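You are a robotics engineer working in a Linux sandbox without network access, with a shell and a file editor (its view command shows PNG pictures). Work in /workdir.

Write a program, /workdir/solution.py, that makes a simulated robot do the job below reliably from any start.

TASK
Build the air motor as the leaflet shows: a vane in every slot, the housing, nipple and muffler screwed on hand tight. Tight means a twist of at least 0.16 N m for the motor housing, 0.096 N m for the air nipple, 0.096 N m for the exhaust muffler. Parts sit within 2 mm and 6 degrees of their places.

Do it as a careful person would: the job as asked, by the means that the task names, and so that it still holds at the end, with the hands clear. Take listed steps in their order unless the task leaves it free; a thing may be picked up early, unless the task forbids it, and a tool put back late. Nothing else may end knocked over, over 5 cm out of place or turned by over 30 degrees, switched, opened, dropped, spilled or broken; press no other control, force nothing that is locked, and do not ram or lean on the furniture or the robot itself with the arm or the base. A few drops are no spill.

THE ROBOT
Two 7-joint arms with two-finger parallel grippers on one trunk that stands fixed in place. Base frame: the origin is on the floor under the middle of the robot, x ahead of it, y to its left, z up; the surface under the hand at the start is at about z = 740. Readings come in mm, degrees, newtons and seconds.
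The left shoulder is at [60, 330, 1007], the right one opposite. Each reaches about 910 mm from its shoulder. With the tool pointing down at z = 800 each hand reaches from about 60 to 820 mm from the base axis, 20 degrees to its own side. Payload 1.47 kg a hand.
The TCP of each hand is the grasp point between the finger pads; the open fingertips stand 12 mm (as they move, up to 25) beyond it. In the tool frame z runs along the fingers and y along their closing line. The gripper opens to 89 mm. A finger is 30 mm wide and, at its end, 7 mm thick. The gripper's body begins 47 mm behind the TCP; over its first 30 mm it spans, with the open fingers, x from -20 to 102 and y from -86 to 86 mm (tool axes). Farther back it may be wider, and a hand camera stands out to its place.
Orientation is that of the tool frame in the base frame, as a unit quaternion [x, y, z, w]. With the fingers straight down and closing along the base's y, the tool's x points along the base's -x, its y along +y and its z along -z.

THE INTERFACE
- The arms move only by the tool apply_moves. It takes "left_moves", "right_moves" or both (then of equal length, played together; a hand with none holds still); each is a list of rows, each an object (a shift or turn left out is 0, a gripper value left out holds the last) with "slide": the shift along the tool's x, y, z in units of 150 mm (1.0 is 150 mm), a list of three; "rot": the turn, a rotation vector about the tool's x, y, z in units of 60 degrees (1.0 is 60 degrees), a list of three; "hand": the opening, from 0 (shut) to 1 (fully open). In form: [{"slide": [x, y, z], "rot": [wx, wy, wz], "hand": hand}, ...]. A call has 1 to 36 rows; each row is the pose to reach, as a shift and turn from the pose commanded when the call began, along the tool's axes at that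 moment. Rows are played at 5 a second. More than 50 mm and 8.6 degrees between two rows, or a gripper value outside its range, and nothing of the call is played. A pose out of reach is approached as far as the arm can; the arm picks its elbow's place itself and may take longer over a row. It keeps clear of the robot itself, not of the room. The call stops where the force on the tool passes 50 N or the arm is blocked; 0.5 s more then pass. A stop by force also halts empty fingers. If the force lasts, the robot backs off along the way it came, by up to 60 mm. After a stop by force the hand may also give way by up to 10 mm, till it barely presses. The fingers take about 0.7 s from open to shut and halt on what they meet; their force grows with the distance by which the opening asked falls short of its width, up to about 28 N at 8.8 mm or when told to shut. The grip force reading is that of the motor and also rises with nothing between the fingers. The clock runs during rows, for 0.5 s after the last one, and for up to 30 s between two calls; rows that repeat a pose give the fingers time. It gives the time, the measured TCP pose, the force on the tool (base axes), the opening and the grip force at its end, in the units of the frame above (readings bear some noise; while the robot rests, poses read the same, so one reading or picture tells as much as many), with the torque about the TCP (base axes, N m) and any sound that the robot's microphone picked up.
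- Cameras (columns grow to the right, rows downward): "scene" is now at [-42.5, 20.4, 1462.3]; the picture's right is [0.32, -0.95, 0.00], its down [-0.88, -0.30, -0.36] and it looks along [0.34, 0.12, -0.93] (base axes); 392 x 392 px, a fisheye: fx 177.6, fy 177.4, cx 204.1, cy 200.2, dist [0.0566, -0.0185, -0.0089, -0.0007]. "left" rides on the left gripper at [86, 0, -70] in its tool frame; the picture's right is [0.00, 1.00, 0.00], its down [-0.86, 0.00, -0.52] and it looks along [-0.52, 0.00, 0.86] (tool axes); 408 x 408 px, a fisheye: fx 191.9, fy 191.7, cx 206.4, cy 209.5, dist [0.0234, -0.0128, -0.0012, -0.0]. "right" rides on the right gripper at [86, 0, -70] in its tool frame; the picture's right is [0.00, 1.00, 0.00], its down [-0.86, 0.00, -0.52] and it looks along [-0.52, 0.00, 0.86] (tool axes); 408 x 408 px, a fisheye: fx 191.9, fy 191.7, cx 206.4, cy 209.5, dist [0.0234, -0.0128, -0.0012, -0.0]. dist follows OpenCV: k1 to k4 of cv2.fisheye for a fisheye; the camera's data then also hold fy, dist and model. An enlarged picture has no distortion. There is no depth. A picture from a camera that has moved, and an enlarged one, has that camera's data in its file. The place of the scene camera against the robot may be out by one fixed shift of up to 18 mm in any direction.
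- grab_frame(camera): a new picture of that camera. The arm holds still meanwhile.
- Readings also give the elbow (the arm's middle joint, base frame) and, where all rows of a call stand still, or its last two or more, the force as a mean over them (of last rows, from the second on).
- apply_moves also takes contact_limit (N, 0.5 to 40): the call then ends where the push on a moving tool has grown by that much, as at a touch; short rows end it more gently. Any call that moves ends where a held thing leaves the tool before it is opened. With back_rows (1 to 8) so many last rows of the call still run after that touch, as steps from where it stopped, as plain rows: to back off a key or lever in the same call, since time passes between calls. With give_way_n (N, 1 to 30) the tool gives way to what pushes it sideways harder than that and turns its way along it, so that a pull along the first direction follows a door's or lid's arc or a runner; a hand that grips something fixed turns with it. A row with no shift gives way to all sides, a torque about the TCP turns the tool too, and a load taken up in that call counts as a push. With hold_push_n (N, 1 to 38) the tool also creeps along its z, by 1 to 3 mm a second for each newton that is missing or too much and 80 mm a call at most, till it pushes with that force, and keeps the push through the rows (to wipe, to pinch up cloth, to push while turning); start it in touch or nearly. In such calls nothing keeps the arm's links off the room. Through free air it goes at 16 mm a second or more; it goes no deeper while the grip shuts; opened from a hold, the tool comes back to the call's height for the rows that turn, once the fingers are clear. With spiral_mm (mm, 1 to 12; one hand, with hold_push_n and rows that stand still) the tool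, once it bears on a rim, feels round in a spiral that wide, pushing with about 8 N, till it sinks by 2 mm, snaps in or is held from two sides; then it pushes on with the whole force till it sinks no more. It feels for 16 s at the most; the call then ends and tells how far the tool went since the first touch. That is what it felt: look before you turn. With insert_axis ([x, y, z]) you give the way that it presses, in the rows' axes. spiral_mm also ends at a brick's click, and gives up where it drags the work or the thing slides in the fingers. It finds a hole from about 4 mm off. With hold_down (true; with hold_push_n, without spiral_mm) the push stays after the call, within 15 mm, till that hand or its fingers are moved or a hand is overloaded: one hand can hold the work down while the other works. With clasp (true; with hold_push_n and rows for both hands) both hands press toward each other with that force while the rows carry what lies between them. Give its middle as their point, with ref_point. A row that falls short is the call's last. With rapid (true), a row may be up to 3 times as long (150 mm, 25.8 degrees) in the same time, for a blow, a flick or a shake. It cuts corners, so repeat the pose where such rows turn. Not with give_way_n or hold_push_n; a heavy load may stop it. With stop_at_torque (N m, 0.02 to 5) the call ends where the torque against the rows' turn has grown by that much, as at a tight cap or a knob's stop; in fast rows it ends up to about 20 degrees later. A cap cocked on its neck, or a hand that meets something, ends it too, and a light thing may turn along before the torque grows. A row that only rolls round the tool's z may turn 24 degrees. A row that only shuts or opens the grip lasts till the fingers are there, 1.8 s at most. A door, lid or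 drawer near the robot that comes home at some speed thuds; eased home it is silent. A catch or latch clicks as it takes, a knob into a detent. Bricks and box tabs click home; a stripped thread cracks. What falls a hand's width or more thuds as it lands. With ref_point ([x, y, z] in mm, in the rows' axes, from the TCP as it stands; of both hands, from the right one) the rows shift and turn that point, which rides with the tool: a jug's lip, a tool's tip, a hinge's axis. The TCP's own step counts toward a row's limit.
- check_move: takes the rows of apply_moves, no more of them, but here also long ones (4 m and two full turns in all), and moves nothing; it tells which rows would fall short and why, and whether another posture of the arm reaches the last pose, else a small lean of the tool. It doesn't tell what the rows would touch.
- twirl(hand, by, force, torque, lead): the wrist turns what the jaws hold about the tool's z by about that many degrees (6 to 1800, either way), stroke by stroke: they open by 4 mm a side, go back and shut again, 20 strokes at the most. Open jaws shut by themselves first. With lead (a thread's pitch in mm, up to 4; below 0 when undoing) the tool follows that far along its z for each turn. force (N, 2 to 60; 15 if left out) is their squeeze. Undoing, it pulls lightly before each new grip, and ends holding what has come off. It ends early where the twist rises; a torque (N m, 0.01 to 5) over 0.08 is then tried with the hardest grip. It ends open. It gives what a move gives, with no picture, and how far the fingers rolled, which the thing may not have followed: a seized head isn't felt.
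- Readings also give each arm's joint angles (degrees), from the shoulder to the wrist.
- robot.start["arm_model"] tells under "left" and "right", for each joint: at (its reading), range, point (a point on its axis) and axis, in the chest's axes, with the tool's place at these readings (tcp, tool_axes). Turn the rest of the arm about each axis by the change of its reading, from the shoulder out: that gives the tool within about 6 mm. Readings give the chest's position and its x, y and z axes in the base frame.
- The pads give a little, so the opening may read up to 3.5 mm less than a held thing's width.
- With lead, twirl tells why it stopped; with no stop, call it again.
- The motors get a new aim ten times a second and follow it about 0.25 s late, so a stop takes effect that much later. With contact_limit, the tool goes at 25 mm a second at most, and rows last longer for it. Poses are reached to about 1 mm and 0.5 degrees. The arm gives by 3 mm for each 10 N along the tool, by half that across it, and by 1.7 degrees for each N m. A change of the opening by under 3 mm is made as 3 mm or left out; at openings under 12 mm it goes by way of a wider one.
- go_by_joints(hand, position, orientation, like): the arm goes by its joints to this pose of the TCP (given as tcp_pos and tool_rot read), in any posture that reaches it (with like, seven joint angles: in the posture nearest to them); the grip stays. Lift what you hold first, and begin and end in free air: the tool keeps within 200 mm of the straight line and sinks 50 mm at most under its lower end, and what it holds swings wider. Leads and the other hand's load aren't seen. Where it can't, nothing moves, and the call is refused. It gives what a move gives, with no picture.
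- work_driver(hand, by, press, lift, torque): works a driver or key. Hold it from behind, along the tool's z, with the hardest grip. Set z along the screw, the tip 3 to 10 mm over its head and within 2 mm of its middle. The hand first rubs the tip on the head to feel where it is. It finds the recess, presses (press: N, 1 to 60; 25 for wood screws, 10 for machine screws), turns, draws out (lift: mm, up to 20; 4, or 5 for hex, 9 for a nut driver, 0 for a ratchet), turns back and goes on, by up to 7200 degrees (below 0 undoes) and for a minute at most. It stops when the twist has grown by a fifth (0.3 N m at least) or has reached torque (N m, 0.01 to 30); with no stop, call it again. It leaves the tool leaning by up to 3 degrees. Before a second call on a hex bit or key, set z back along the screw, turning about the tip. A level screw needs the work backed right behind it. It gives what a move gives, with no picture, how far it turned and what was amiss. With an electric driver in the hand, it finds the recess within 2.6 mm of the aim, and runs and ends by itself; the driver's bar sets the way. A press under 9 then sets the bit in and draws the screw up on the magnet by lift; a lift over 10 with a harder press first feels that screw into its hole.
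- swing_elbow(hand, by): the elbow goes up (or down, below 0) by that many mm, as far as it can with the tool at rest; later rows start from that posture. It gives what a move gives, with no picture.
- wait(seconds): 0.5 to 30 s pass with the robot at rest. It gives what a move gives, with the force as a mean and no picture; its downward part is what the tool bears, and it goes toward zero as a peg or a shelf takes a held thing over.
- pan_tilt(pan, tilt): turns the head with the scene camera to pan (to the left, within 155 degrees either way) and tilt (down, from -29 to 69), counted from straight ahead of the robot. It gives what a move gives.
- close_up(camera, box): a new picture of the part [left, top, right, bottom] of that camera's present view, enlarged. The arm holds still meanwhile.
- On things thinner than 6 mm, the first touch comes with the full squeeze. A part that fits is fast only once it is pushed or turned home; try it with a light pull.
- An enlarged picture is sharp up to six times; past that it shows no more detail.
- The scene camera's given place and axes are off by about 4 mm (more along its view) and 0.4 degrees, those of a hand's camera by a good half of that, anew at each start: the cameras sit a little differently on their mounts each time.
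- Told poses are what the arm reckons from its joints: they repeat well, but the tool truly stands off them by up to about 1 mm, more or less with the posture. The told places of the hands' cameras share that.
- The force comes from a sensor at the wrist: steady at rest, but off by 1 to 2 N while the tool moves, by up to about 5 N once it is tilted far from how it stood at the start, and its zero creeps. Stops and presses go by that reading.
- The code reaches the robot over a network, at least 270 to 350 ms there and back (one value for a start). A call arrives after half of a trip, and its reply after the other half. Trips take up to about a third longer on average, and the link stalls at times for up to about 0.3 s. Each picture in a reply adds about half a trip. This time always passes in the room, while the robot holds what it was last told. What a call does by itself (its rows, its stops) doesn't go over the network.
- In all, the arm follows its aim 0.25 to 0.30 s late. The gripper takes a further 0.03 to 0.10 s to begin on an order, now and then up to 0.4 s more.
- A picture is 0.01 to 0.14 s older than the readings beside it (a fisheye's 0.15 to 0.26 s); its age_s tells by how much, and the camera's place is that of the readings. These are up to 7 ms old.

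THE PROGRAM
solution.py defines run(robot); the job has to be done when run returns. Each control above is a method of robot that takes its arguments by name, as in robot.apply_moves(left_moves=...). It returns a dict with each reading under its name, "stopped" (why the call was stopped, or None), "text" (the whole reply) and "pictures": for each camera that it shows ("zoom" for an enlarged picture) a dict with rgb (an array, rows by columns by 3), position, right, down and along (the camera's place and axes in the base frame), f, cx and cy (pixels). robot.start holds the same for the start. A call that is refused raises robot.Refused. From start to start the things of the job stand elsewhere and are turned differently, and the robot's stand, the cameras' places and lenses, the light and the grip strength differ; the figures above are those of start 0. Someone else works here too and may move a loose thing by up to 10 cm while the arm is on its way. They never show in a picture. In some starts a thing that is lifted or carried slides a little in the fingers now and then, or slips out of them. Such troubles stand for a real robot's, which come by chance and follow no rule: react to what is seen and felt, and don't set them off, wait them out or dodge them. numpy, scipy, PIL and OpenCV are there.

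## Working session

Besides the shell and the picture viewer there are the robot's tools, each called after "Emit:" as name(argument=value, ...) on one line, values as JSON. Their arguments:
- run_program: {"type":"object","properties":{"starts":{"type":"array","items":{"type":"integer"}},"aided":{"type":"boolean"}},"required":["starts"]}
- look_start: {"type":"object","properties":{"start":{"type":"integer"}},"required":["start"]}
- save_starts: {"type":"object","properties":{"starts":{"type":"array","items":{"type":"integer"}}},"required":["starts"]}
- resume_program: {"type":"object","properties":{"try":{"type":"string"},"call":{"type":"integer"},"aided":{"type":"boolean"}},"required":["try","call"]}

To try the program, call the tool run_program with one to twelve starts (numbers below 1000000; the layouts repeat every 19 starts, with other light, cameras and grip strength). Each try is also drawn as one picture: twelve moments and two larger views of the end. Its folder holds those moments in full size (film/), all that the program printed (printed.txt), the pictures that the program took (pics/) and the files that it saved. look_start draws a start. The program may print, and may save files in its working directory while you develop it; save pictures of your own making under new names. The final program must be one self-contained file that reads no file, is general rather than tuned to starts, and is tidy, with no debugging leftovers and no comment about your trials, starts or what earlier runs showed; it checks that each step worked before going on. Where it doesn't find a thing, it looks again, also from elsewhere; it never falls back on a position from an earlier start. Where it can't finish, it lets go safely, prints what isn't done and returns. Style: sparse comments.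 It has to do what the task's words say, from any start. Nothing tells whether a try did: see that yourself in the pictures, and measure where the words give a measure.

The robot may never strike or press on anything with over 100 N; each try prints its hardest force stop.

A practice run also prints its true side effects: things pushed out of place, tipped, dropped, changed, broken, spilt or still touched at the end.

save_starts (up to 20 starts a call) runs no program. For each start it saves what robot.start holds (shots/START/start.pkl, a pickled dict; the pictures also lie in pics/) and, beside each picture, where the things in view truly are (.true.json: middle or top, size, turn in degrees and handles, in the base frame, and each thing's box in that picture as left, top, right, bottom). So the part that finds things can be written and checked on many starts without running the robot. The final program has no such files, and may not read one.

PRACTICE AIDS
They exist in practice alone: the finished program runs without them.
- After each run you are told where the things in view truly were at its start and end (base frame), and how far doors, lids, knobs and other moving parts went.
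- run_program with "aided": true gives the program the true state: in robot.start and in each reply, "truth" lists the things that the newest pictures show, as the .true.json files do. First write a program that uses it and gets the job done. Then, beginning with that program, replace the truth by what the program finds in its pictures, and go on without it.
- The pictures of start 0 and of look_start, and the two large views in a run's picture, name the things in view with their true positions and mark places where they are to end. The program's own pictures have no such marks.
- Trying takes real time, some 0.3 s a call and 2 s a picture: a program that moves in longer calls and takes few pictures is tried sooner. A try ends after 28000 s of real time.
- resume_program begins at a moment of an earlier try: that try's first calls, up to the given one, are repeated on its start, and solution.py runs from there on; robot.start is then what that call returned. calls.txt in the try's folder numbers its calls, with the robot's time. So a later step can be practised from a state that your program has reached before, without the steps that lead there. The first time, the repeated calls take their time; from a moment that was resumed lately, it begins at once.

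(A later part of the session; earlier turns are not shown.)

```bash
cd /workdir && cat src/g_hands.py src/h_job.py
```

```text
# ---------------------------------------------------------------- picking and placing

# Heights on the base: of the first look, of the rims that are met, of letting go (as planned and at most) and of the seat.
Way = namedtuple('Way', 'hover rims drops deep seat x swerve', defaults=(0, 0))
PROBES = [(0, 0), (0, 0), (0.7, 0), (-0.7, 0), (0, 0.7), (0, -0.7), (1.4, 0), (-1.4, 0), (2.1, 0), (-2.1, 0)]
# The leans at which a fallen part may be put down, the best first.
RIGHTINGS = (0, 30, 60, 75, 90, 180)
# The opening with which the fingertips bear on a part's top.
PRESSING = {BEARING: 16, LINER: 47, ROTOR: 0, VANE: 0, PLATE: 24}

# How the shut fingers are set on a part to drag it: their lean, and how far off its middle.
DRAGGING = ((0, 0), (0, 11), (0, 14), (20, 0), (35, 0))


class Handling(Survey):
    def approach(self, part, arm, tool, opening):
        """Goes to just above a tool pose at a part and has a last look; gives the corrected pose and the height over it."""
        shape, before = part.shape, part.frame
        rise = max(40, spot(lowered(tool, opening, apply(before, shape.hull)[:, 2].max() + 18))[2] - spot(tool)[2])
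        self.travel(arm, shift(z=rise) @ tool, opening)
        look = self.expect if self.in_sight(arm, part) else self.see
        look(arm, part, *((3, (3, 3, 0.3, 1, 1, 1)) if part.carrier and shape is VANE else (12,)))
        k = 2 if 20 < tilt(before) < 160 else 0
        spin = wrap(heading(part.frame[:3, k]) - heading(before[:3, k])) * bool(k or shape.period)
        if norm(part.middle - middle_of(shape, before)) > 7 or abs(spin) > 12:
            raise Trouble(f'the {shape.name} has moved')
        return pose(part.middle) @ turn(Z * spin) @ pose(-middle_of(shape, before)) @ tool, rise

    def seize(self, part, arm, grasp):
        shape = part.shape
        tool, rise = self.approach(part, arm, part.frame @ grasp.tool, grasp.opening)
        part.lost = True
        if shape is BEARING and stands(shape, part.frame):
            tool, rise = self.feel_top(arm, part, tool), 27
            arm.move(shift(z=12) @ tool, grasp.opening, 4, rest=3)
        self.descend(arm, shift(z=1.5 * grasp.low) @ tool, rise - 15)
        if grasp.low and arm.touch(9):
            arm.move(shift(z=-1.8) @ arm.aimed, rest=1)
            note('touch', arm, tool)
        for opening in (grasp.width + 3, max(0, grasp.width - 4)) if grasp.low or shape is BEARING else (0,):
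            arm.grip(opening)
        note('grip', arm, tool, arm.opening)
        if arm.empty or not grasp.width - 5 < arm.opening < grasp.width + 2:
            raise Trouble(f'the fingers missed the {shape.name}')
        self.take(arm, part)

    def feel_top(self, arm, part, tool):
        """Corrects the height of a bearing and of its grasp by a touch, since it leaves the fingers little to hold."""
        level, width, _ = HOLDS[BEARING]
        top = shift(z=BEARING.height - level + tip(PRESSING[BEARING]) - tip(width)) @ tool
        arm.move(shift(z=20) @ top, PRESSING[BEARING], 10, rest=2)
        if not arm.move(shift(z=4) @ top, step=4, contact_limit=4) or not arm.touch(12, 3):
            raise Trouble('the bearing is not at the height at which it was seen')
        note('touch', arm, top)
        error = shift(z=spot(arm.tool)[2] - spot(top)[2])
        part.local = inv(part.frame @ inv(part.local)) @ error @ part.frame
        arm.lift(6, 3)
        return error @ tool

    def descend(self, arm, tool, height):
        """Comes straight down to a tool pose, feeling for anything in the way."""
        near, close = shift(z=height) @ tool, shift(z=5) @ tool
        arm.move(near, rest=1)
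        arm.play(arm.route(near, close, 5) + arm.route(close, tool, 1.7) + [tool], contact_limit=4)
        note('down', arm, tool)
        if spot(arm.tool)[2] - spot(tool)[2] > 3:
            raise Trouble('the fingers came down on something')
        arm.settle(tool, contact_limit=4)

    def take(self, arm, part):
        """Notes that the fingers hold a part; they have pushed it to their middle and squared it up."""
        local = inv(arm.tool) @ part.frame
        middle, axis = middle_of(part.shape, local), local[:3, 2]
        square = turn(np.degrees(np.cross(axis, unit(axis * ([1, 0, 1] if abs(axis[1]) < 0.7 else Y)))))
        part.put(arm.tool @ pose(middle * [1, 0, 1]) @ square @ pose(-middle) @ local, arm)

    def pick(self, part, plan):
        note('plan', part.shape.name, plan.arm.side, show(plan.start @ plan.grasp.tool), show(plan.goal @ plan.grasp.tool))
        part.put(plan.start, part.carrier)
        self.seize(part, plan.arm, plan.grasp)
        plan.arm.lift(20, 5)

    def check_held(self, arm, part):
        if arm.empty or not self.see_held(arm, part):
            part.lost = True
            raise Trouble(f'the {part.shape.name} is not in the fingers as it was')

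    def lower(self, arm, part, path, heights):
        """Lowers the held part along path(z), slowly at the given heights; gives the height reached."""
        floor = spot(path(0))[2]
        z, rows = spot(part.frame)[2] - floor, []
        while z > heights[-1]:
            z = max(heights[-1], z - np.clip(min(z - h for h in heights if z > h - 3) / 2, 1.1, 5))
            rows.append(path(z) @ inv(part.local))
        arm.play(rows + rows[-1:], contact_limit=5)
        note('lower', arm, rows[-1], spot(part.frame)[2] - floor)
        return spot(part.frame)[2] - floor

    def release(self, arm, part, T, carrier=None):
        arm.grip(max(arm.opening + 8, 13))
        part.put(T, carrier)
        arm.lift(45, 8, rest=2)

    def see_base(self, arm, base):
        self.see_manifold(arm)
        if base.shape is ROTOR:
            base.local = shift(z=ROTOR_SEAT) @ turn(Z * heading(base.local[:3, 0]))
            self.expect(arm, base, 2, (1, 1, 0.05, 0.1, 0.1, 8), [turn(Z * a) for a in sorted(range(-24, 25, 6), key=abs)])

    def align(self, arm, part, base, place, looks):
        """Brings the held part to a place on the base, going by what the camera sees of both."""
        for _ in range(looks):
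            self.see_base(arm, base)
            goal = base.frame @ place @ inv(part.local)
            error = norm(spot(inv(base.frame @ place) @ part.frame)[:2])
            note('align', arm, goal, error)
            if error < 1.2 and norm(turn_of(inv(arm.tool) @ goal)) < 1.5:
                return
            arm.move(goal, rest=1)

    def insert(self, arm, part, way, base, place):
        """Lowers the held part into its place and lets go; where it meets a rim, tries a little to the side."""
        drop, entry = place[2, 3], way.rims[0] + 5
        swerve = way.swerve * (unit(spot(place) * [1, 1, 0]) if way.x else X)

        def at(z, probe=(0, 0)):
            aside = apply(turn(Z * yaw_of(place @ inv(part.local))), (*probe, 0))
            return pose(aside + Z * (z - drop) + swerve * np.clip((z - 37) / 5, 0, 1)) @ place

        self.travel(arm, base.frame @ at(way.hover) @ inv(part.local))
        self.check_held(arm, part)
        self.align(arm, part, base, at(way.hover), 1)
        for k, probe in enumerate(PROBES):
            above = base.frame @ at(entry + 6 * (k == 1), probe) @ inv(part.local)
            if not arm.move(above, step=5, rest=2, contact_limit=8) and not k:
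                raise Trouble(f'something is in the way of the {part.shape.name}')
            if k == 1 or part.shape is not VANE:
                self.check_held(arm, part)
            self.align(arm, part, base, at(entry, probe), 3)
            path, heights = lambda z: base.frame @ at(z, probe), (*way.rims, drop - 2)
            height = self.lower(arm, part, path, heights)
            for _ in way.rims if part.shape not in (VANE, BEARING) else ():
                before = height
                if height > way.deep and not arm.empty:
                    arm.wiggle()
                    height = self.lower(arm, part, path, heights)
                if height > before - 2:
                    break
            if height < way.deep + 0.6 * min(k, 2) or arm.empty:
                return self.release(arm, part, base.frame @ at(way.seat), base)
            if part.shape is VANE and not k and height > way.rims[0] + 1.8:
                # Meeting the rotor early, the vane must have slid down in the fingers.
                part.put(shift(z=way.rims[0] + 0.6 - height) @ part.frame, arm)
        self.put_away(arm, part)
        raise Trouble(f'the {part.shape.name} does not go in')

    def free_places(self, part, lean):
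        """Poses on a clear patch of the bench, the handiest first, with the part turned up to at most a lean."""
        shape, T = part.shape, part.frame
        T = turn(Y * min(0, lean - tilt(T))) @ turn(Z * -heading(T[:3, 2])) @ T
        rest = shift(*-middle_of(shape, T)[:2], self.bench - underside(shape, T)) @ T
        places = self.centre * [1, 1, 0] + grid(np.arange(-190, -60, 30), np.arange(-240, 241, 30), [0])
        rooms = room(places[:, None] + disc(shape.radius + 20, 10) + Z * (self.bench + 5), self.others(part))
        costs = norm(places - self.centre * [1, 1, 0] + X * 140, axis=1) / 20 - rooms.min(1)
        return [pose(places[k]) @ S @ rest for k in np.argsort(costs)[:12:3] if rooms[k].min() > 5 for S in spins(360, 30)]

    def set_down(self, arm, part, T):
        self.travel(arm, shift(z=35) @ T @ inv(part.local))
        if arm.empty:
            raise Trouble(f'the {part.shape.name} is not in the fingers')
        seen = self.see_held(arm, part)
        arm.move(shift(z=30) @ T @ inv(part.local))
        if self.lower(arm, part, lambda z: shift(z=z) @ T, (0, -4) if seen else (20, 10, 0, -8)) > (5 if seen else 25):
            raise Trouble(f'something is in the way of the {part.shape.name}')
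        self.release(arm, part, T)

    def in_hand(self, part, goals):
        """The best of the goals (pose, cost) to which the hand that holds a part can bring it, or None."""
        arm = part.carrier
        options = ((cost, [(shift(z=3) @ T @ inv(part.local), arm.opening + 8)], k) for k, (T, cost) in enumerate(goals))
        return Planner(self, part).best(options, [arm])[1]

    def put_away(self, arm, part):
        """Sets a held part down on the bench, as upright as may be, to be looked for afresh."""
        for lean in RIGHTINGS:
            goals = [(T, k / 6) for k, T in enumerate(self.free_places(part, lean))]
            k = self.in_hand(part, goals)
            if k is not None:
                self.set_down(arm, part, goals[k][0])
                part.lost = True
                return
        raise Trouble(f'there is no room to put the {part.shape.name} down')

    def relay(self, part, planner, goals):
        """A plan that brings a part to a place on the bench where it can be taken better, or None."""
        shape, start = part.shape, part.frame
        level = lies_level(shape, start)
        for T in self.free_places(part, 180 * level) if level or stands(shape, start) else ():
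            plan = planner.carry(shape, start, [(T, 0)])
            if plan and planner.carry(shape, T, goals):
                return plan
        for lean in (180,) if level else RIGHTINGS:
            places = [T for T in self.free_places(part, lean) if tilt(T) < tilt(start) - 5 or norm(spot(T) - spot(start)) > 50]
            plan = planner.carry(shape, start, [(T, k / 6) for k, T in enumerate(places)])
            if plan:
                return plan
        return None

    def drag_plan(self, part):
        """The hand, its pose with the fingertips on top of a part, and the shift that draws the part into the open."""
        planner, hull = Planner(self, part), apply(part.frame, part.shape.hull)
        top = hull[hull[:, 2] > hull[:, 2].max() - 1.5].mean(0)
        steps = [S[:3, 0] * 35 for S in spins(360, 30)]
        gaps = np.array([[room(hull + step * t, planner.others).min() for t in (0, 0.15, 0.5, 1)] for step in steps])
        ways = [k for k in np.argsort(-gaps[:, -1]) if gaps[k].min() > gaps[k, 0] - 1][:4]
        options = []
        for S, (lean, along), spin in product(spins(360, 30), DRAGGING, range(0, 360, 90)):
            tool = S @ turn(Y * lean) @ aim(spin)
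            hand = apply(tool, hand_points(0))
            tool = pose(top - hand[hand[:, 2] < hand[:, 2].min() + 0.3].mean(0)) @ tool @ shift(along)
            options += [(lean / 10 + along / 3 - gaps[k, -1], [(pose(steps[k] * t + Z) @ tool, 0) for t in (0, 0.5, 1)],
                         (tool, steps[k])) for k in ways]
        arm, choice = planner.best(options)
        if not arm:
            part.lost = True
            raise Trouble(f'no hand can get at the {part.shape.name}')
        return arm, *choice

    def drag(self, part):
        """Draws a part out of a spot that is too tight for the fingers."""
        arm, tool, step = self.drag_plan(part)
        tool, _ = self.approach(part, arm, tool, 0)
        part.lost = True
        self.descend(arm, shift(z=4) @ tool, 20)
        if arm.touch(12, 3):
            arm.move(shift(z=-1.2) @ arm.aimed)
            arm.move(pose(step) @ arm.aimed, step=3, contact_limit=15)
            part.local = pose(step) @ part.local
        note('drag', step, arm.read('ft_force'))
        arm.lift(45, 8, rest=2)

    def fetch(self, part, goals):
        """Takes a part so that the hand can bring it to one of the goals, by way of the bench if need be."""
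        shape = part.shape
        for _ in range(6):
            if not part.carrier:
                part.put(levelled(shape, part.frame, self.bench))
            planner, ready = Planner(self, part), stands(shape, part.frame) or lies_level(shape, part.frame)
            plan = ready and planner.carry(shape, part.frame, goals)
            if plan:
                return self.pick(part, plan)
            plan = self.relay(part, planner, goals)
            if plan:
                self.pick(part, plan)
                self.set_down(plan.arm, part, plan.goal)
            elif part.carrier:
                break
            else:
                self.drag(part)
            if not (plan and ready):
                part.lost = True
                self.find_again(part)
        part.lost = True
        raise Trouble(f'no hand can bring the {shape.name} to its place')


# ---------------------------------------------------------------- the job

LOWER_BEARING = Way(82, (34,), (31,), 33.2, 26)
LINER_WAY = Way(82, (PIN_TOP,), (34,), 38, 34)
ROTOR_WAY = Way(82, (62.4, 34), (ROTOR_SEAT,), 29.5, ROTOR_SEAT, swerve=-1.5)
VANE_WAY = Way(70, (43.2,), (17.1, 22.1, 25.6, 30.6), 36, 7.6, 14.2, 0.5)
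PLATE_WAY = Way(125, (106, PIN_TOP), (70,), 72.5, 70)
UPPER_BEARING = Way(125, (106, 84.2), (81.2,), 84.5, 76)
HOUSING_WAY = Way(125, (76, 45, 34), (27.3,), 29.8, 27.3)
NIPPLE_WAY = Way(50, (DECK,), (17.7,), 19.9, 17.7, PORT_X)
MUFFLER_WAY = Way(50, (DECK,), (17.7,), 19.9, 17.7, -PORT_X)

# The part's place and final height, the fingertips' height, the width gripped, the longest stroke and the twist to reach.
Thread = namedtuple('Thread', 'x seat level width opening strokes twist')
THREADS = {HOUSING: Thread(0, 22.6, 64, 64.7, 75, (92, 70, 50, 30), 0.26),
           NIPPLE: Thread(PORT_X, 13.8, 26, 17, 25, (54, 48), 0.16),
           MUFFLER: Thread(-PORT_X, 13.8, 26, 17, 25, (54, 48), 0.16)}
SPARE_TURN = 10
TRIES = 12


class Job(Handling):
    def __init__(self, robot):
        super().__init__(robot)
        self.mounted = []

    def places(self, part, way):
        """The base that takes a part, and the poses (with their costs) in which it may be let go there."""
        if part.shape is VANE:
            rotor = self.the(ROTOR)
            free = [S for S in spins(360, 60) if all(angle(S[:3, 0], spot(vane.local) * [1, 1, 0]) > 30
                                                     for vane in self.carried(rotor))]
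            return rotor, [(S @ shift(way.x, 0, z) @ F, (z - way.drops[0]) / 2)
                           for S, z, F in product(free, way.drops, spins(360, 180))]
        keyed = part.shape.period == 360
        return self.the(MANIFOLD), [(shift(way.x, 0, way.drops[0]) @ S, 0) for S in spins(0 if keyed else 360, 15)]

    def nearest_arm(self, part):
        return min(self.arms, key=lambda arm: norm(spot(arm.tool) - part.middle))

    def height_of(self, part):
        """How far above its seat a mounted part is seen, close by and at a slant; infinite where no side shows it."""
        shape, seat = part.shape, part.local
        play = 1.5 if shape is VANE else 0.3
        turns = spins(60, 7.5) if shape.period == 60 else [np.eye(4)]
        guesses = [shift(z=z) @ S for z in ((0, 2, 7, 13, 20) if shape is VANE else (0, 2, 4.5, 7)) for S in turns]
        for arm in chain([self.nearest_arm(part)], self.walk_round(shape, part.frame)):
            sight = apply(part.frame, Z * shape.height) - spot(arm.tool @ arm.mount)
            if angle(sight, -Z) < 14 or norm(sight) > 260 or angle(sight, (arm.tool @ arm.mount)[:3, 2]) > 55:
                continue
            self.see_base(arm, part.carrier)
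            view = self.see(arm, part, 1, (play, play, 2, 1.5, 1.5, 5), guesses)
            seen = view and (shape is not VANE or view.share('umber', apply(part.frame, grid(range(-3, 4), [0], [35.6]))) > 0.5)
            height, spin = part.local[2, 3], heading(part.local[:3, 0])
            part.local = pose(spot(seat)) @ turn(Z * spin) if shape.period == 60 else seat
            note('SEAT', shape.name, height if seen else None, seat[2, 3])
            if seen:
                return height - seat[2, 3]
        return math.inf

    def press(self, part):
        """Pushes a part down with the fingertips, rubbing it about where it sticks; True where it is felt to be down."""
        gap, planner, near = PRESSING[part.shape], Planner(self, part), self.nearest_arm(part)
        tools = [pinch(Z * (part.shape.height + 5), gap, spin, 0, along)
                 for spin, along in product(range(0, 360, 15), (-9, 9) if part.shape is VANE else (0,))]
        options = [(abs(wrap(yaw_of(part.frame @ T) - yaw_of(near.tool))) / 30, [(shift(z=2) @ part.frame @ T, gap)], T)
                   for T in tools]
        arm, tool = planner.best(options, [near])
        if not arm:
            arm, tool = planner.best(options)
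        if not arm:
            return True
        self.travel(arm, shift(z=45) @ part.frame @ tool, gap)
        self.see_base(arm, part.carrier)
        tool = part.frame @ tool
        arm.move(shift(z=35) @ tool, rest=1)
        arm.play([shift(z=z) @ tool for z in (30, 25, 20, 16, 12, 9, *np.arange(7, -5, -1.0))], contact_limit=4)
        note('down', arm, tool)
        for radius, force in ((1.2, 5), (1.8, 10), (1.8, 20)) if part.shape is not VANE else ():
            if 2 < spot(arm.tool)[2] - spot(tool)[2] < 12:
                arm.rub(radius, force)
                note('down', arm, tool)
        down = spot(arm.tool)[2] - spot(tool)[2] < 2.5
        arm.lift(45, 8, rest=2)
        return down

    def seat(self, part):
        """Makes sure that a part is on its seat. A cocked bearing looks much like a seated one, so it is always pressed."""
        limit = 4 if part.shape is VANE else 2.7
        height = limit if part.shape is BEARING else self.height_of(part)
        if limit - 1.2 < height < math.inf and part.shape in PRESSING:
            height = self.height_of(part) if self.press(part) else math.inf
        if height > limit:
            part.lost = height == math.inf or part.shape is not VANE
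            raise Trouble(f'the {part.shape.name} is not on its seat')

    def mount(self, part, way):
        base, places = self.places(part, way)
        if part.carrier is not base:
            goals = [(base.frame @ place, cost) for place, cost in places]
            if part.carrier not in self.arms:
                self.fetch(part, goals)
            k = self.in_hand(part, goals)
            if k is None:
                self.put_away(part.carrier, part)
                raise Trouble(f'the hand cannot bring the {part.shape.name} to its place')
            arm, place = part.carrier, places[k][0]
            try:
                self.insert(arm, part, way, base, place)
            except Trouble:
                if part.carrier is arm and arm.empty and norm(spot(inv(base.frame @ place) @ part.frame)[:2]) < 3:
                    part.put(base.frame @ shift(z=way.seat - place[2, 3]) @ place, base)
                raise
        self.seat(part)
        self.mounted.append(part)

    def mount_rotor(self):
        """The liner is free to swing about its pin till the rotor is in, so it is checked again after a mishap."""
        liner, rotor = self.the(LINER), self.the(ROTOR)
        if rotor.mishaps and rotor.carrier is None:
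            self.mount(liner, LINER_WAY)
        self.mount(rotor, ROTOR_WAY)

    def mount_vane(self):
        """Goes on with the vane at hand, else takes one that has fallen or the next in the rack."""
        waiting = [vane for vane in self.all(VANE) if vane not in self.mounted]
        vane = min(waiting, key=lambda vane: (vane.carrier not in (*self.arms, self.the(ROTOR)), vane.mishaps // 3,
                                              vane.carrier is not None, -vane.middle[1]))
        self.mount(vane, VANE_WAY)

    def stroke_plan(self, planner, manifold, thread):
        """The hand, first tool pose on the manifold and length of the strokes that screw a part down."""
        def tool(spin):
            return pinch((thread.x, 0, thread.level + 5), thread.width, spin)

        for stroke in thread.strokes:
            steps = np.linspace(0, stroke + SPARE_TURN, 2 + stroke // 15)
            arm, spin = planner.best((0, [(manifold @ tool(spin - step), thread.opening) for step in steps], spin)
                                     for spin in range(0, 360, 6))
            if arm:
                return arm, tool(spin), stroke
        return None

    def screw(self, part):
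        manifold, thread = self.the(MANIFOLD), THREADS[part.shape]
        plan = self.stroke_plan(Planner(self, part), manifold.frame, thread)
        if not plan:
            raise Trouble(f'no hand can turn the {part.shape.name}')
        arm, first, stroke = plan
        note('strokes', arm.side, yaw_of(manifold.frame @ first), stroke)
        self.travel(arm, manifold.frame @ shift(z=50) @ first, thread.opening)
        self.see_manifold(arm)
        first = manifold.frame @ first
        self.descend(arm, first, 40)
        for _ in range(1600 // stroke):
            zero = arm.read('ft_torque')[2]
            if not thread.width - 4 < arm.grip(thread.width - 4.6) < thread.width + 4:
                raise Trouble(f'the fingers missed the {part.shape.name}')
            rolls = [*np.linspace(6, stroke, 2 + stroke // 22), stroke]
            free = arm.nudge([turn(Z * a) for a in rolls], stop_at_torque=0.08)
            note('stroke', arm.opening, arm.read('ft_torque')[2] - zero, arm.read('ft_force'), free)
            tight = not free and self.tighten(arm, yaw_of(first) - stroke - SPARE_TURN, zero + thread.twist)
            arm.grip(thread.opening)
            if tight:
                break
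            if free:
                arm.nudge([turn(Z * -a) for a in rolls])
            arm.settle(first)
        else:
            raise Trouble(f'the {part.shape.name} does not get tight')
        arm.lift(50, 8, rest=2)
        part.local = shift(z=thread.seat - part.local[2, 3]) @ part.local
        if self.height_of(part) > 2:
            raise Trouble(f'the {part.shape.name} is not screwed home')

    def tighten(self, arm, last_yaw, twist):
        """Turns on in small steps with the hardest grip; True once the twist is there."""
        arm.grip(0)
        while wrap(yaw_of(arm.tool) - last_yaw) > 1.5:
            arm.nudge([turn(Z * 2.5)] * 3)
            note('tighten', arm.opening, arm.read('ft_torque')[2], twist)
            if arm.read('ft_torque')[2] > twist:
                return True
        return False

    def place_manifold(self):
        """Slides the manifold a little where it is too far off for the hands, or too near a leaflet."""
        manifold = self.the(MANIFOLD)
        start, planner = manifold.frame, Planner(self, *self.things)

        def workable(T):
            return room(apply(T, [Z * 75]), self.leaflets(), 99)[0] > 72 and all(
                any(all(planner.reaches(T @ pinch((x, 0, 31), 17, spin + a), arm) for a in (-32, 0, 32)) for arm in self.arms)
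                for x, spin in ((PORT_X, 180), (-PORT_X, 0)))

        if workable(start):
            return
        loose = self.others(*(thing for thing in self.things if thing.rests_on(manifold)))
        outline = grid(np.linspace(-82, 82, 21), np.linspace(-33, 33, 9), [5])
        for step in sorted(disc(130, 7), key=lambda step: (norm(spot(start) + step - self.centre) > 45, norm(step * [1, 4, 0]))):
            goal = pose(step) @ start
            way = np.array([apply(pose(step * t) @ start, outline) for t in (0.5, 1)])
            if room(way, loose).min() < 4 or not workable(shift(5) @ goal):
                continue
            grasps = [Grasp(pinch((x, 0, 13), 66, spin, pitch), 66, 80, cost + abs(x) / 30)
                      for x, spin, (pitch, cost) in product((-60, -30, 60), (0, 180), LEANS.items())]
            arm, grasp = Planner(self).best((grasp.cost, [(start @ grasp.tool, 80)], grasp) for grasp in grasps)
            if arm:
                self.seize(manifold, arm, grasp)
                arm.move(pose((spot(goal) - spot(manifold.frame)) * [1, 1, 0]) @ arm.aimed, step=4, rest=1, contact_limit=15)
                self.release(arm, manifold, manifold.frame)
                return self.see_manifold(arm)
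        raise Trouble('the manifold is out of reach')

    def recover(self):
        """Finds out what each hand still holds, and puts down what has shifted in it beyond telling."""
        for arm in self.arms:
            for part in self.carried(arm):
                arm.grip(arm.asked)
                if arm.empty or part.shape is MANIFOLD:
                    part.put(part.frame)
                    part.lost = True
                elif part.lost:
                    self.put_away(arm, part)
            if not self.carried(arm) and arm.opening < 80:
                arm.grip(max(arm.opening + 8, 13))

    def persist(self, step, *arguments):
        """Does a step, clearing up and trying again where it goes wrong."""
        for tries in range(TRIES):
            try:
                if tries:
                    self.recover()
                if step != self.survey:
                    for thing in self.things:
                        if thing.lost:
                            thing.mishaps += 1
                            self.find_again(thing)
                    self.place_manifold()
                return step(*arguments)
            except Trouble as trouble:
                note('TROUBLE', trouble)
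                if tries == TRIES - 1 or isinstance(trouble, Impasse):
                    raise

    def steps(self):
        yield 'finding the parts', self.survey
        bearings = self.all(BEARING)
        yield 'first bearing', self.mount, bearings[0], LOWER_BEARING
        yield 'liner', self.mount, self.the(LINER), LINER_WAY
        yield 'rotor', self.mount_rotor
        for k in range(6):
            yield f'vane {k + 1}', self.mount_vane
        yield 'end plate', self.mount, self.the(PLATE), PLATE_WAY
        yield 'second bearing', self.mount, bearings[1], UPPER_BEARING
        for shape, way in ((HOUSING, HOUSING_WAY), (NIPPLE, NIPPLE_WAY), (MUFFLER, MUFFLER_WAY)):
            yield f'putting on the {shape.name}', self.mount, self.the(shape), way
            yield f'screwing down the {shape.name}', self.screw, self.the(shape)

    def clear_hands(self):
        with suppress(Trouble):
            self.recover()
        for arm in self.arms:
            with suppress(Trouble):
                for part in self.carried(arm):
                    self.put_away(arm, part)
            with suppress(Trouble):
                self.transit(arm, arm.home)

    def build(self):
        for k, (name, *step) in enumerate(self.steps()):
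            if k < DEV.get('done', 0): continue  # dev
            note('STEP', k, name, *[a.read('joint angles').round()[[0, 1, 2, 6]] for a in self.arms])
            try:
                self.persist(*step)
            except Trouble as trouble:
                print(f'Not done: {name} and all after it ({trouble}).')
                break
        else:
            print('The air motor is built.')
        self.clear_hands()
```

```bash
cd /workdir && awk '$1>=225 && $1<=335' runs/045_start84/log.txt | cut -c1-420 | head -70
```

```text
(no output)
```

```bash
cd /workdir && grep -n "STEP 7\|STEP 6" runs/045_start84/log.txt; sed -n '/STEP 7/,+30p' runs/045_start84/log.txt | cut -c1-520; grep -n "SHORT" runs/045_start84/log.txt | head -2 | cut -c1-500
```

```text
137:[243 521s] SHORT left [364.07 58.62 810.31] h24.6 z(-26.0,-11.9) [373.70 64.60 891.50] h-1.7 z(-22.4,0.5) [  68.7   56.1  -64.8   86.  -129.5  -94.6  175.5]
172:[313 690s] SHORT left [544.86 30.19 888.56] h1.7 z(0.1,0.0) [518.00 77.90 921.60] h1.3 z(0.5,0.1) [  58.5   68.4  -85.    64.2 -111.6  -94.6  175.7]
```

```bash
cd /workdir && sed -n '/STEP 3/,+130p' runs/045_start79/log.txt | cut -c1-260
```

```text
(no output)
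```

```bash
cd /workdir && sed -n '128,200p' runs/045_start84/log.txt | cut -c1-420
```

```text
[218 458s] down off [-0.52 -0.07  0.24] [-0.1 -0.  -0.1] F [-0.2 -0.5 -0.3] 
[220 461s] touch off [-0.32 -0.07 -0.36] [-0.2  0.1 -0.1] F [-1.1 -0.2  4. ] 
[222 464s] grip off [ 0.18  0.43 -0.66] [-0.2  0.1 -0.1] F [0.2 0.2 4.3] 10.4 
[224 466s] STOP stopped in row 7 (left hand): the held thing left the tool; the commanded pose is now the measured one
[224 468s] TROUBLE the left arm stopped on its way: stopped in row 7 (left hand): the held thing left the tool; the commanded pose is now the measured one
[230 475s] confirm vane 0.90 [336.73 45.76 746.81] h-163.1 z(52.1,23.7) d [-8.59 -4.4   6.81] r [-110.8  -24.3 -116.6]
[241 501s] inspect vane 0.88 [336.20 45.84 745.18] h130.9 z(52.1,23.9) seed [336.73  45.76 746.81]
[241 501s] plan vane left [364.07 58.62 770.31] h24.6 z(-26.0,-11.9) [379.92 81.41 770.66] h-60.0 z(24.8,-43.0)
[243 517s] REACH left hand out of reach, approached as far as the arm can: row 16 (row 16: joint 6, 7 at its end (1 is at the shoulder); short by 4.0 mm and 8.0 degrees)
[243 521s] SHORT left [364.07 58.62 810.31] h24.6 z(-26.0,-11.9) [373.70 64.60 891.50] h-1.7 z(-22.4,0.5) [  68.7   56.1  -64.8   86.  -129.5  -94.6  175.5]
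[244 521s] REACH left hand out of reach, approached as far as the arm can: row 1 (row 1: joint 6, 7 at its end (1 is at the shoulder); short by 19.0 mm and 0.0 degrees)
[245 522s] REACH left hand out of reach, approached as far as the arm can: row 1
[250 541s] see vane 0.89 [337.36 46.28 745.00] h127.1 z(52.0,24.0) d [1.15 0.44 0.  ] r [-0.  -0.   0.1]
[252 545s] down off [0.69 0.1  0.58] [ 0.1 -0.1 -0.2] F [-0.3 -0.4 -1. ] 
[255 550s] touch off [ 0.79  0.4  -0.92] [ 0.1 -0.1 -0.2] F [-1.9  0.9  5.4] 
[257 552s] grip off [ 0.99  0.5  -1.42] [ 0.1 -0.2 -0.2] F [-0.8  0.1  4.5] 2.9 
[261 564s] held vane 0.53 [392.50 59.50 774.38] h120.1 z(0.0,0.3) d [-0.41  0.   -0.03] r [-0.  0. -0.]
[263 569s] lower off [ 0.48 -0.75  4.98] [-0.3  0.   0.1] F [-0.3 -0.9  0.2] 1.08 stopped in row 11 (left hand): the force on the tool changed by as much as was asked; the commanded pose now lies on the row's line, as far along as the tool got
[269 578s] confirm vane 0.74 [393.22 59.04 736.71] h-60.9 z(0.2,0.7) d [-1.3  -3.62 -3.29] r [ -0.7  -0.2 -60.9]
[270 578s] confirm vane 0.00 [532.84 -123.23 757.06] h113.6 z(-24.3,-36.5) d [3.66 2.25 3.06] r [  5.6 -56.5  94.1]
[281 614s] inspect vane 0.86 [392.75 58.56 740.07] h121.0 z(-0.1,0.1) seed [393.22  59.04 736.71]
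[281 614s] plan vane right [388.08 66.31 792.14] h121.0 z(0.0,-0.0) [497.28 30.72 835.59] h-180.0 z(0.1,0.1)
[285 638s] see vane 0.92 [392.83 58.56 740.00] h120.2 z(-0.0,-0.0) d [ 0.11 -0.04  0.  ] r [ 0.  -0.  -0.9]
[287 642s] down off [ 0.29 -0.14 -0.04] [ 0.1 -0.1 -0.2] F [-0.1 -0.3  0.8] 
[288 644s] grip off [ 0.29 -0.04  0.06] [ 0.1 -0.1 -0.1] F [-0.1 -0.1  0.8] 2.9 
[292 651s] held vane 0.76 [506.22 30.59 836.09] h180.0 z(-0.1,0.0) d [-0.32  0.01  0.11] r [ 0.  -0.1 -0. ]
[293 651s] see manifold 0.96 [519.80 29.21 739.25] h90.0 z(-0.1,-0.1) d [-0.52 -1.13 -0.55] r [-0.   0.   0.2]
[294 651s] see rotor 0.99 [520.50 29.65 765.85] h0.2 z(-0.1,-0.1) d [ 0.48 -0.74 26.6 ] r [ 0.  0. -0.]
[294 651s] align off [0.52 1.23 0.26] [-0.1  0.  -0.2] F [-0.3  0.1  1. ] 1.21 
[297 657s] see manifold 0.97 [519.89 29.15 739.23] h90.1 z(-0.0,-0.1) d [ 0.1  -0.06 -0.02] r [-0.   0.   0.1]
[298 657s] see rotor 0.94 [520.55 29.62 765.83] h0.3 z(-0.0,-0.1) d [ 0.49 -0.67 26.6 ] r [-0.  0.  0.]
[298 657s] align off [ 0.19  0.18 -0.44] [-0.1 -0.   0.3] F [-0.2 -0.3  0.6] 0.27 
[299 663s] lower off [-0.23  0.25  1.26] [-0.1 -0.1  0.3] F [-0.5 -0.3  3.1] 16.38 
[302 667s] see manifold 0.97 [520.02 29.18 739.45] h90.1 z(-0.0,-0.0) d [0.13 0.03 0.21] r [-0.   0.  -0.1]
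[303 667s] see rotor 0.84 [521.00 29.54 766.05] h1.8 z(-0.0,-0.0) d [ 0.38 -0.98 26.6 ] r [-0.  -0.   1.6]
[304 667s] see vane 0.95 [506.80 29.01 773.54] h-179.4 z(-0.2,0.1) d [-14.21  -0.08   7.5 ] r [-0.1 -0.2 -1.2]
[304 667s] SEAT vane 7.5 7.6
[304 667s] ===== 7 vane 4 [  98.   16. -135.   47.] [ -18.   66.   87. -103.]
[304 667s] STATE 
[304 667s] plan vane left [419.79 257.50 796.03] h-0.1 z(0.0,-0.0) [544.18 30.22 835.29] h1.8 z(0.0,0.0)
[308 680s] see vane 0.86 [409.93 256.90 743.91] h-0.0 z(0.1,0.0) d [ -0.86 -18.62   3.92] r [-0.   0.1  0.1]
[310 684s] down off [0.24 0.2  0.25] [0.3 0.1 0. ] F [-0.3 -0.6 -1.3] 
[311 686s] grip off [0.24 0.1  0.35] [ 0.   0.  -0.1] F [ 0.1 -0.5 -1.4] 2.9 
[313 687s] REACH left hand out of reach, approached as far as the arm can: row 10 (row 10: joint 6, 7 at its end (1 is at the shoulder); short by 12.0 mm and 0.0 degrees)
[313 690s] SHORT left [544.86 30.19 888.56] h1.7 z(0.1,0.0) [518.00 77.90 921.60] h1.3 z(0.5,0.1) [  58.5   68.4  -85.    64.2 -111.6  -94.6  175.7]
[314 690s] REACH left hand out of reach, approached as far as the arm can: row 1 (row 1: joint 6, 7 at its end (1 is at the shoulder); short by 18.0 mm and 0.0 degrees)
[315 691s] REACH left hand out of reach, approached as far as the arm can: row 1
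[318 696s] REACH left hand out of reach, approached as far as the arm can: row 10 (row 10: joint 6, 7 at its end (1 is at the shoulder); short by 16.0 mm and 0.0 degrees)
[318 700s] SHORT left [544.86 30.19 888.56] h1.7 z(0.1,0.0) [513.70 82.40 931.90] h1.3 z(0.2,0.0) [  59.3   67.   -85.3   65.7 -112.8  -95.   174.8]
[319 700s] REACH left hand out of reach, approached as far as the arm can: row 1 (row 1: joint 6, 7 at its end (1 is at the shoulder); short by 12.0 mm and 0.0 degrees)
[320 702s] REACH left hand out of reach, approached as far as the arm can: row 1
[322 707s] TROUBLE the left arm fell short of its aim
[325 710s] REACH left hand out of reach, approached as far as the arm can: row 10 (row 10: joint 6, 7 at its end (1 is at the shoulder); short by 16.0 mm and 0.0 degrees)
[325 714s] SHORT left [544.86 30.19 888.56] h1.7 z(0.1,0.0) [514.90 83.50 930.40] h1.5 z(0.3,0.0) [  58.9   66.1  -83.6   65.5 -114.3  -93.9  175.3]
[326 714s] REACH left hand out of reach, approached as far as the arm can: row 1 (row 1: joint 6, 7 at its end (1 is at the shoulder); short by 13.0 mm and 0.0 degrees)
[327 716s] REACH left hand out of reach, approached as far as the arm can: row 1
[330 721s] REACH left hand out of reach, approached as far as the arm can: row 10 (row 10: joint 6, 7 at its end (1 is at the shoulder); short by 16.0 mm and 0.0 degrees)
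[330 725s] SHORT left [544.86 30.19 888.56] h1.7 z(0.1,0.0) [515.40 85.00 930.60] h1.5 z(0.5,0.1) [  59.    66.   -83.6   65.8 -114.6  -93.7  175.2]
[331 725s] REACH left hand out of reach, approached as far as the arm can: row 1 (row 1: joint 6, 7 at its end (1 is at the shoulder); short by 12.0 mm and 0.0 degrees)
[332 727s] REACH left hand out of reach, approached as far as the arm can: row 1
[334 732s] TROUBLE the left arm fell short of its aim
[337 735s] REACH left hand out of reach, approached as far as the arm can: row 10 (row 10: joint 6, 7 at its end (1 is at the shoulder); short by 16.0 mm and 0.0 degrees)
[337 738s] SHORT left [544.86 30.19 888.56] h1.7 z(0.1,0.0) [515.20 83.70 930.00] h1.6 z(0.3,0.1) [  58.9   66.   -83.3   65.5 -114.7  -93.7  175.5]
[338 738s] REACH left hand out of reach, approached as far as the arm can: row 1 (row 1: joint 6, 7 at its end (1 is at the shoulder); short by 13.0 mm and 0.0 degrees)
[339 740s] REACH left hand out of reach, approached as far as the arm can: row 1
[342 746s] REACH left hand out of reach, approached as far as the arm can: row 10 (row 10: joint 6, 7 at its end (1 is at the shoulder); short by 16.0 mm and 0.0 degrees)
[342 750s] SHORT left [544.86 30.19 888.56] h1.7 z(0.1,0.0) [514.00 83.50 932.10] h1.6 z(0.3,0.2) [  58.9   66.   -83.6   65.2 -114.6  -94.1  175.7]
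[343 750s] REACH left hand out of reach, approached as far as the arm can: row 1 (row 1: joint 6, 7 at its end (1 is at the shoulder); short by 12.0 mm and 0.0 degrees)
[344 751s] REACH left hand out of reach, approached as far as the arm can: row 1
[346 756s] TROUBLE the left arm fell short of its aim
[349 759s] REACH left hand out of reach, approached as far as the arm can: row 10 (row 10: joint 6, 7 at its end (1 is at the shoulder); short by 13.0 mm and 0.0 degrees)
[349 762s] SHORT left [544.86 30.19 888.56] h1.7 z(0.1,0.0) [515.40 79.70 930.50] h1.6 z(0.5,-0.2) [  58.9   67.2  -85.    64.9 -112.5  -94.8  175.6]
[350 762s] REACH left hand out of reach, approached as far as the arm can: row 1 (row 1: joint 6, 7 at its end (1 is at the shoulder); short by 13.0 mm and 0.0 degrees)
```

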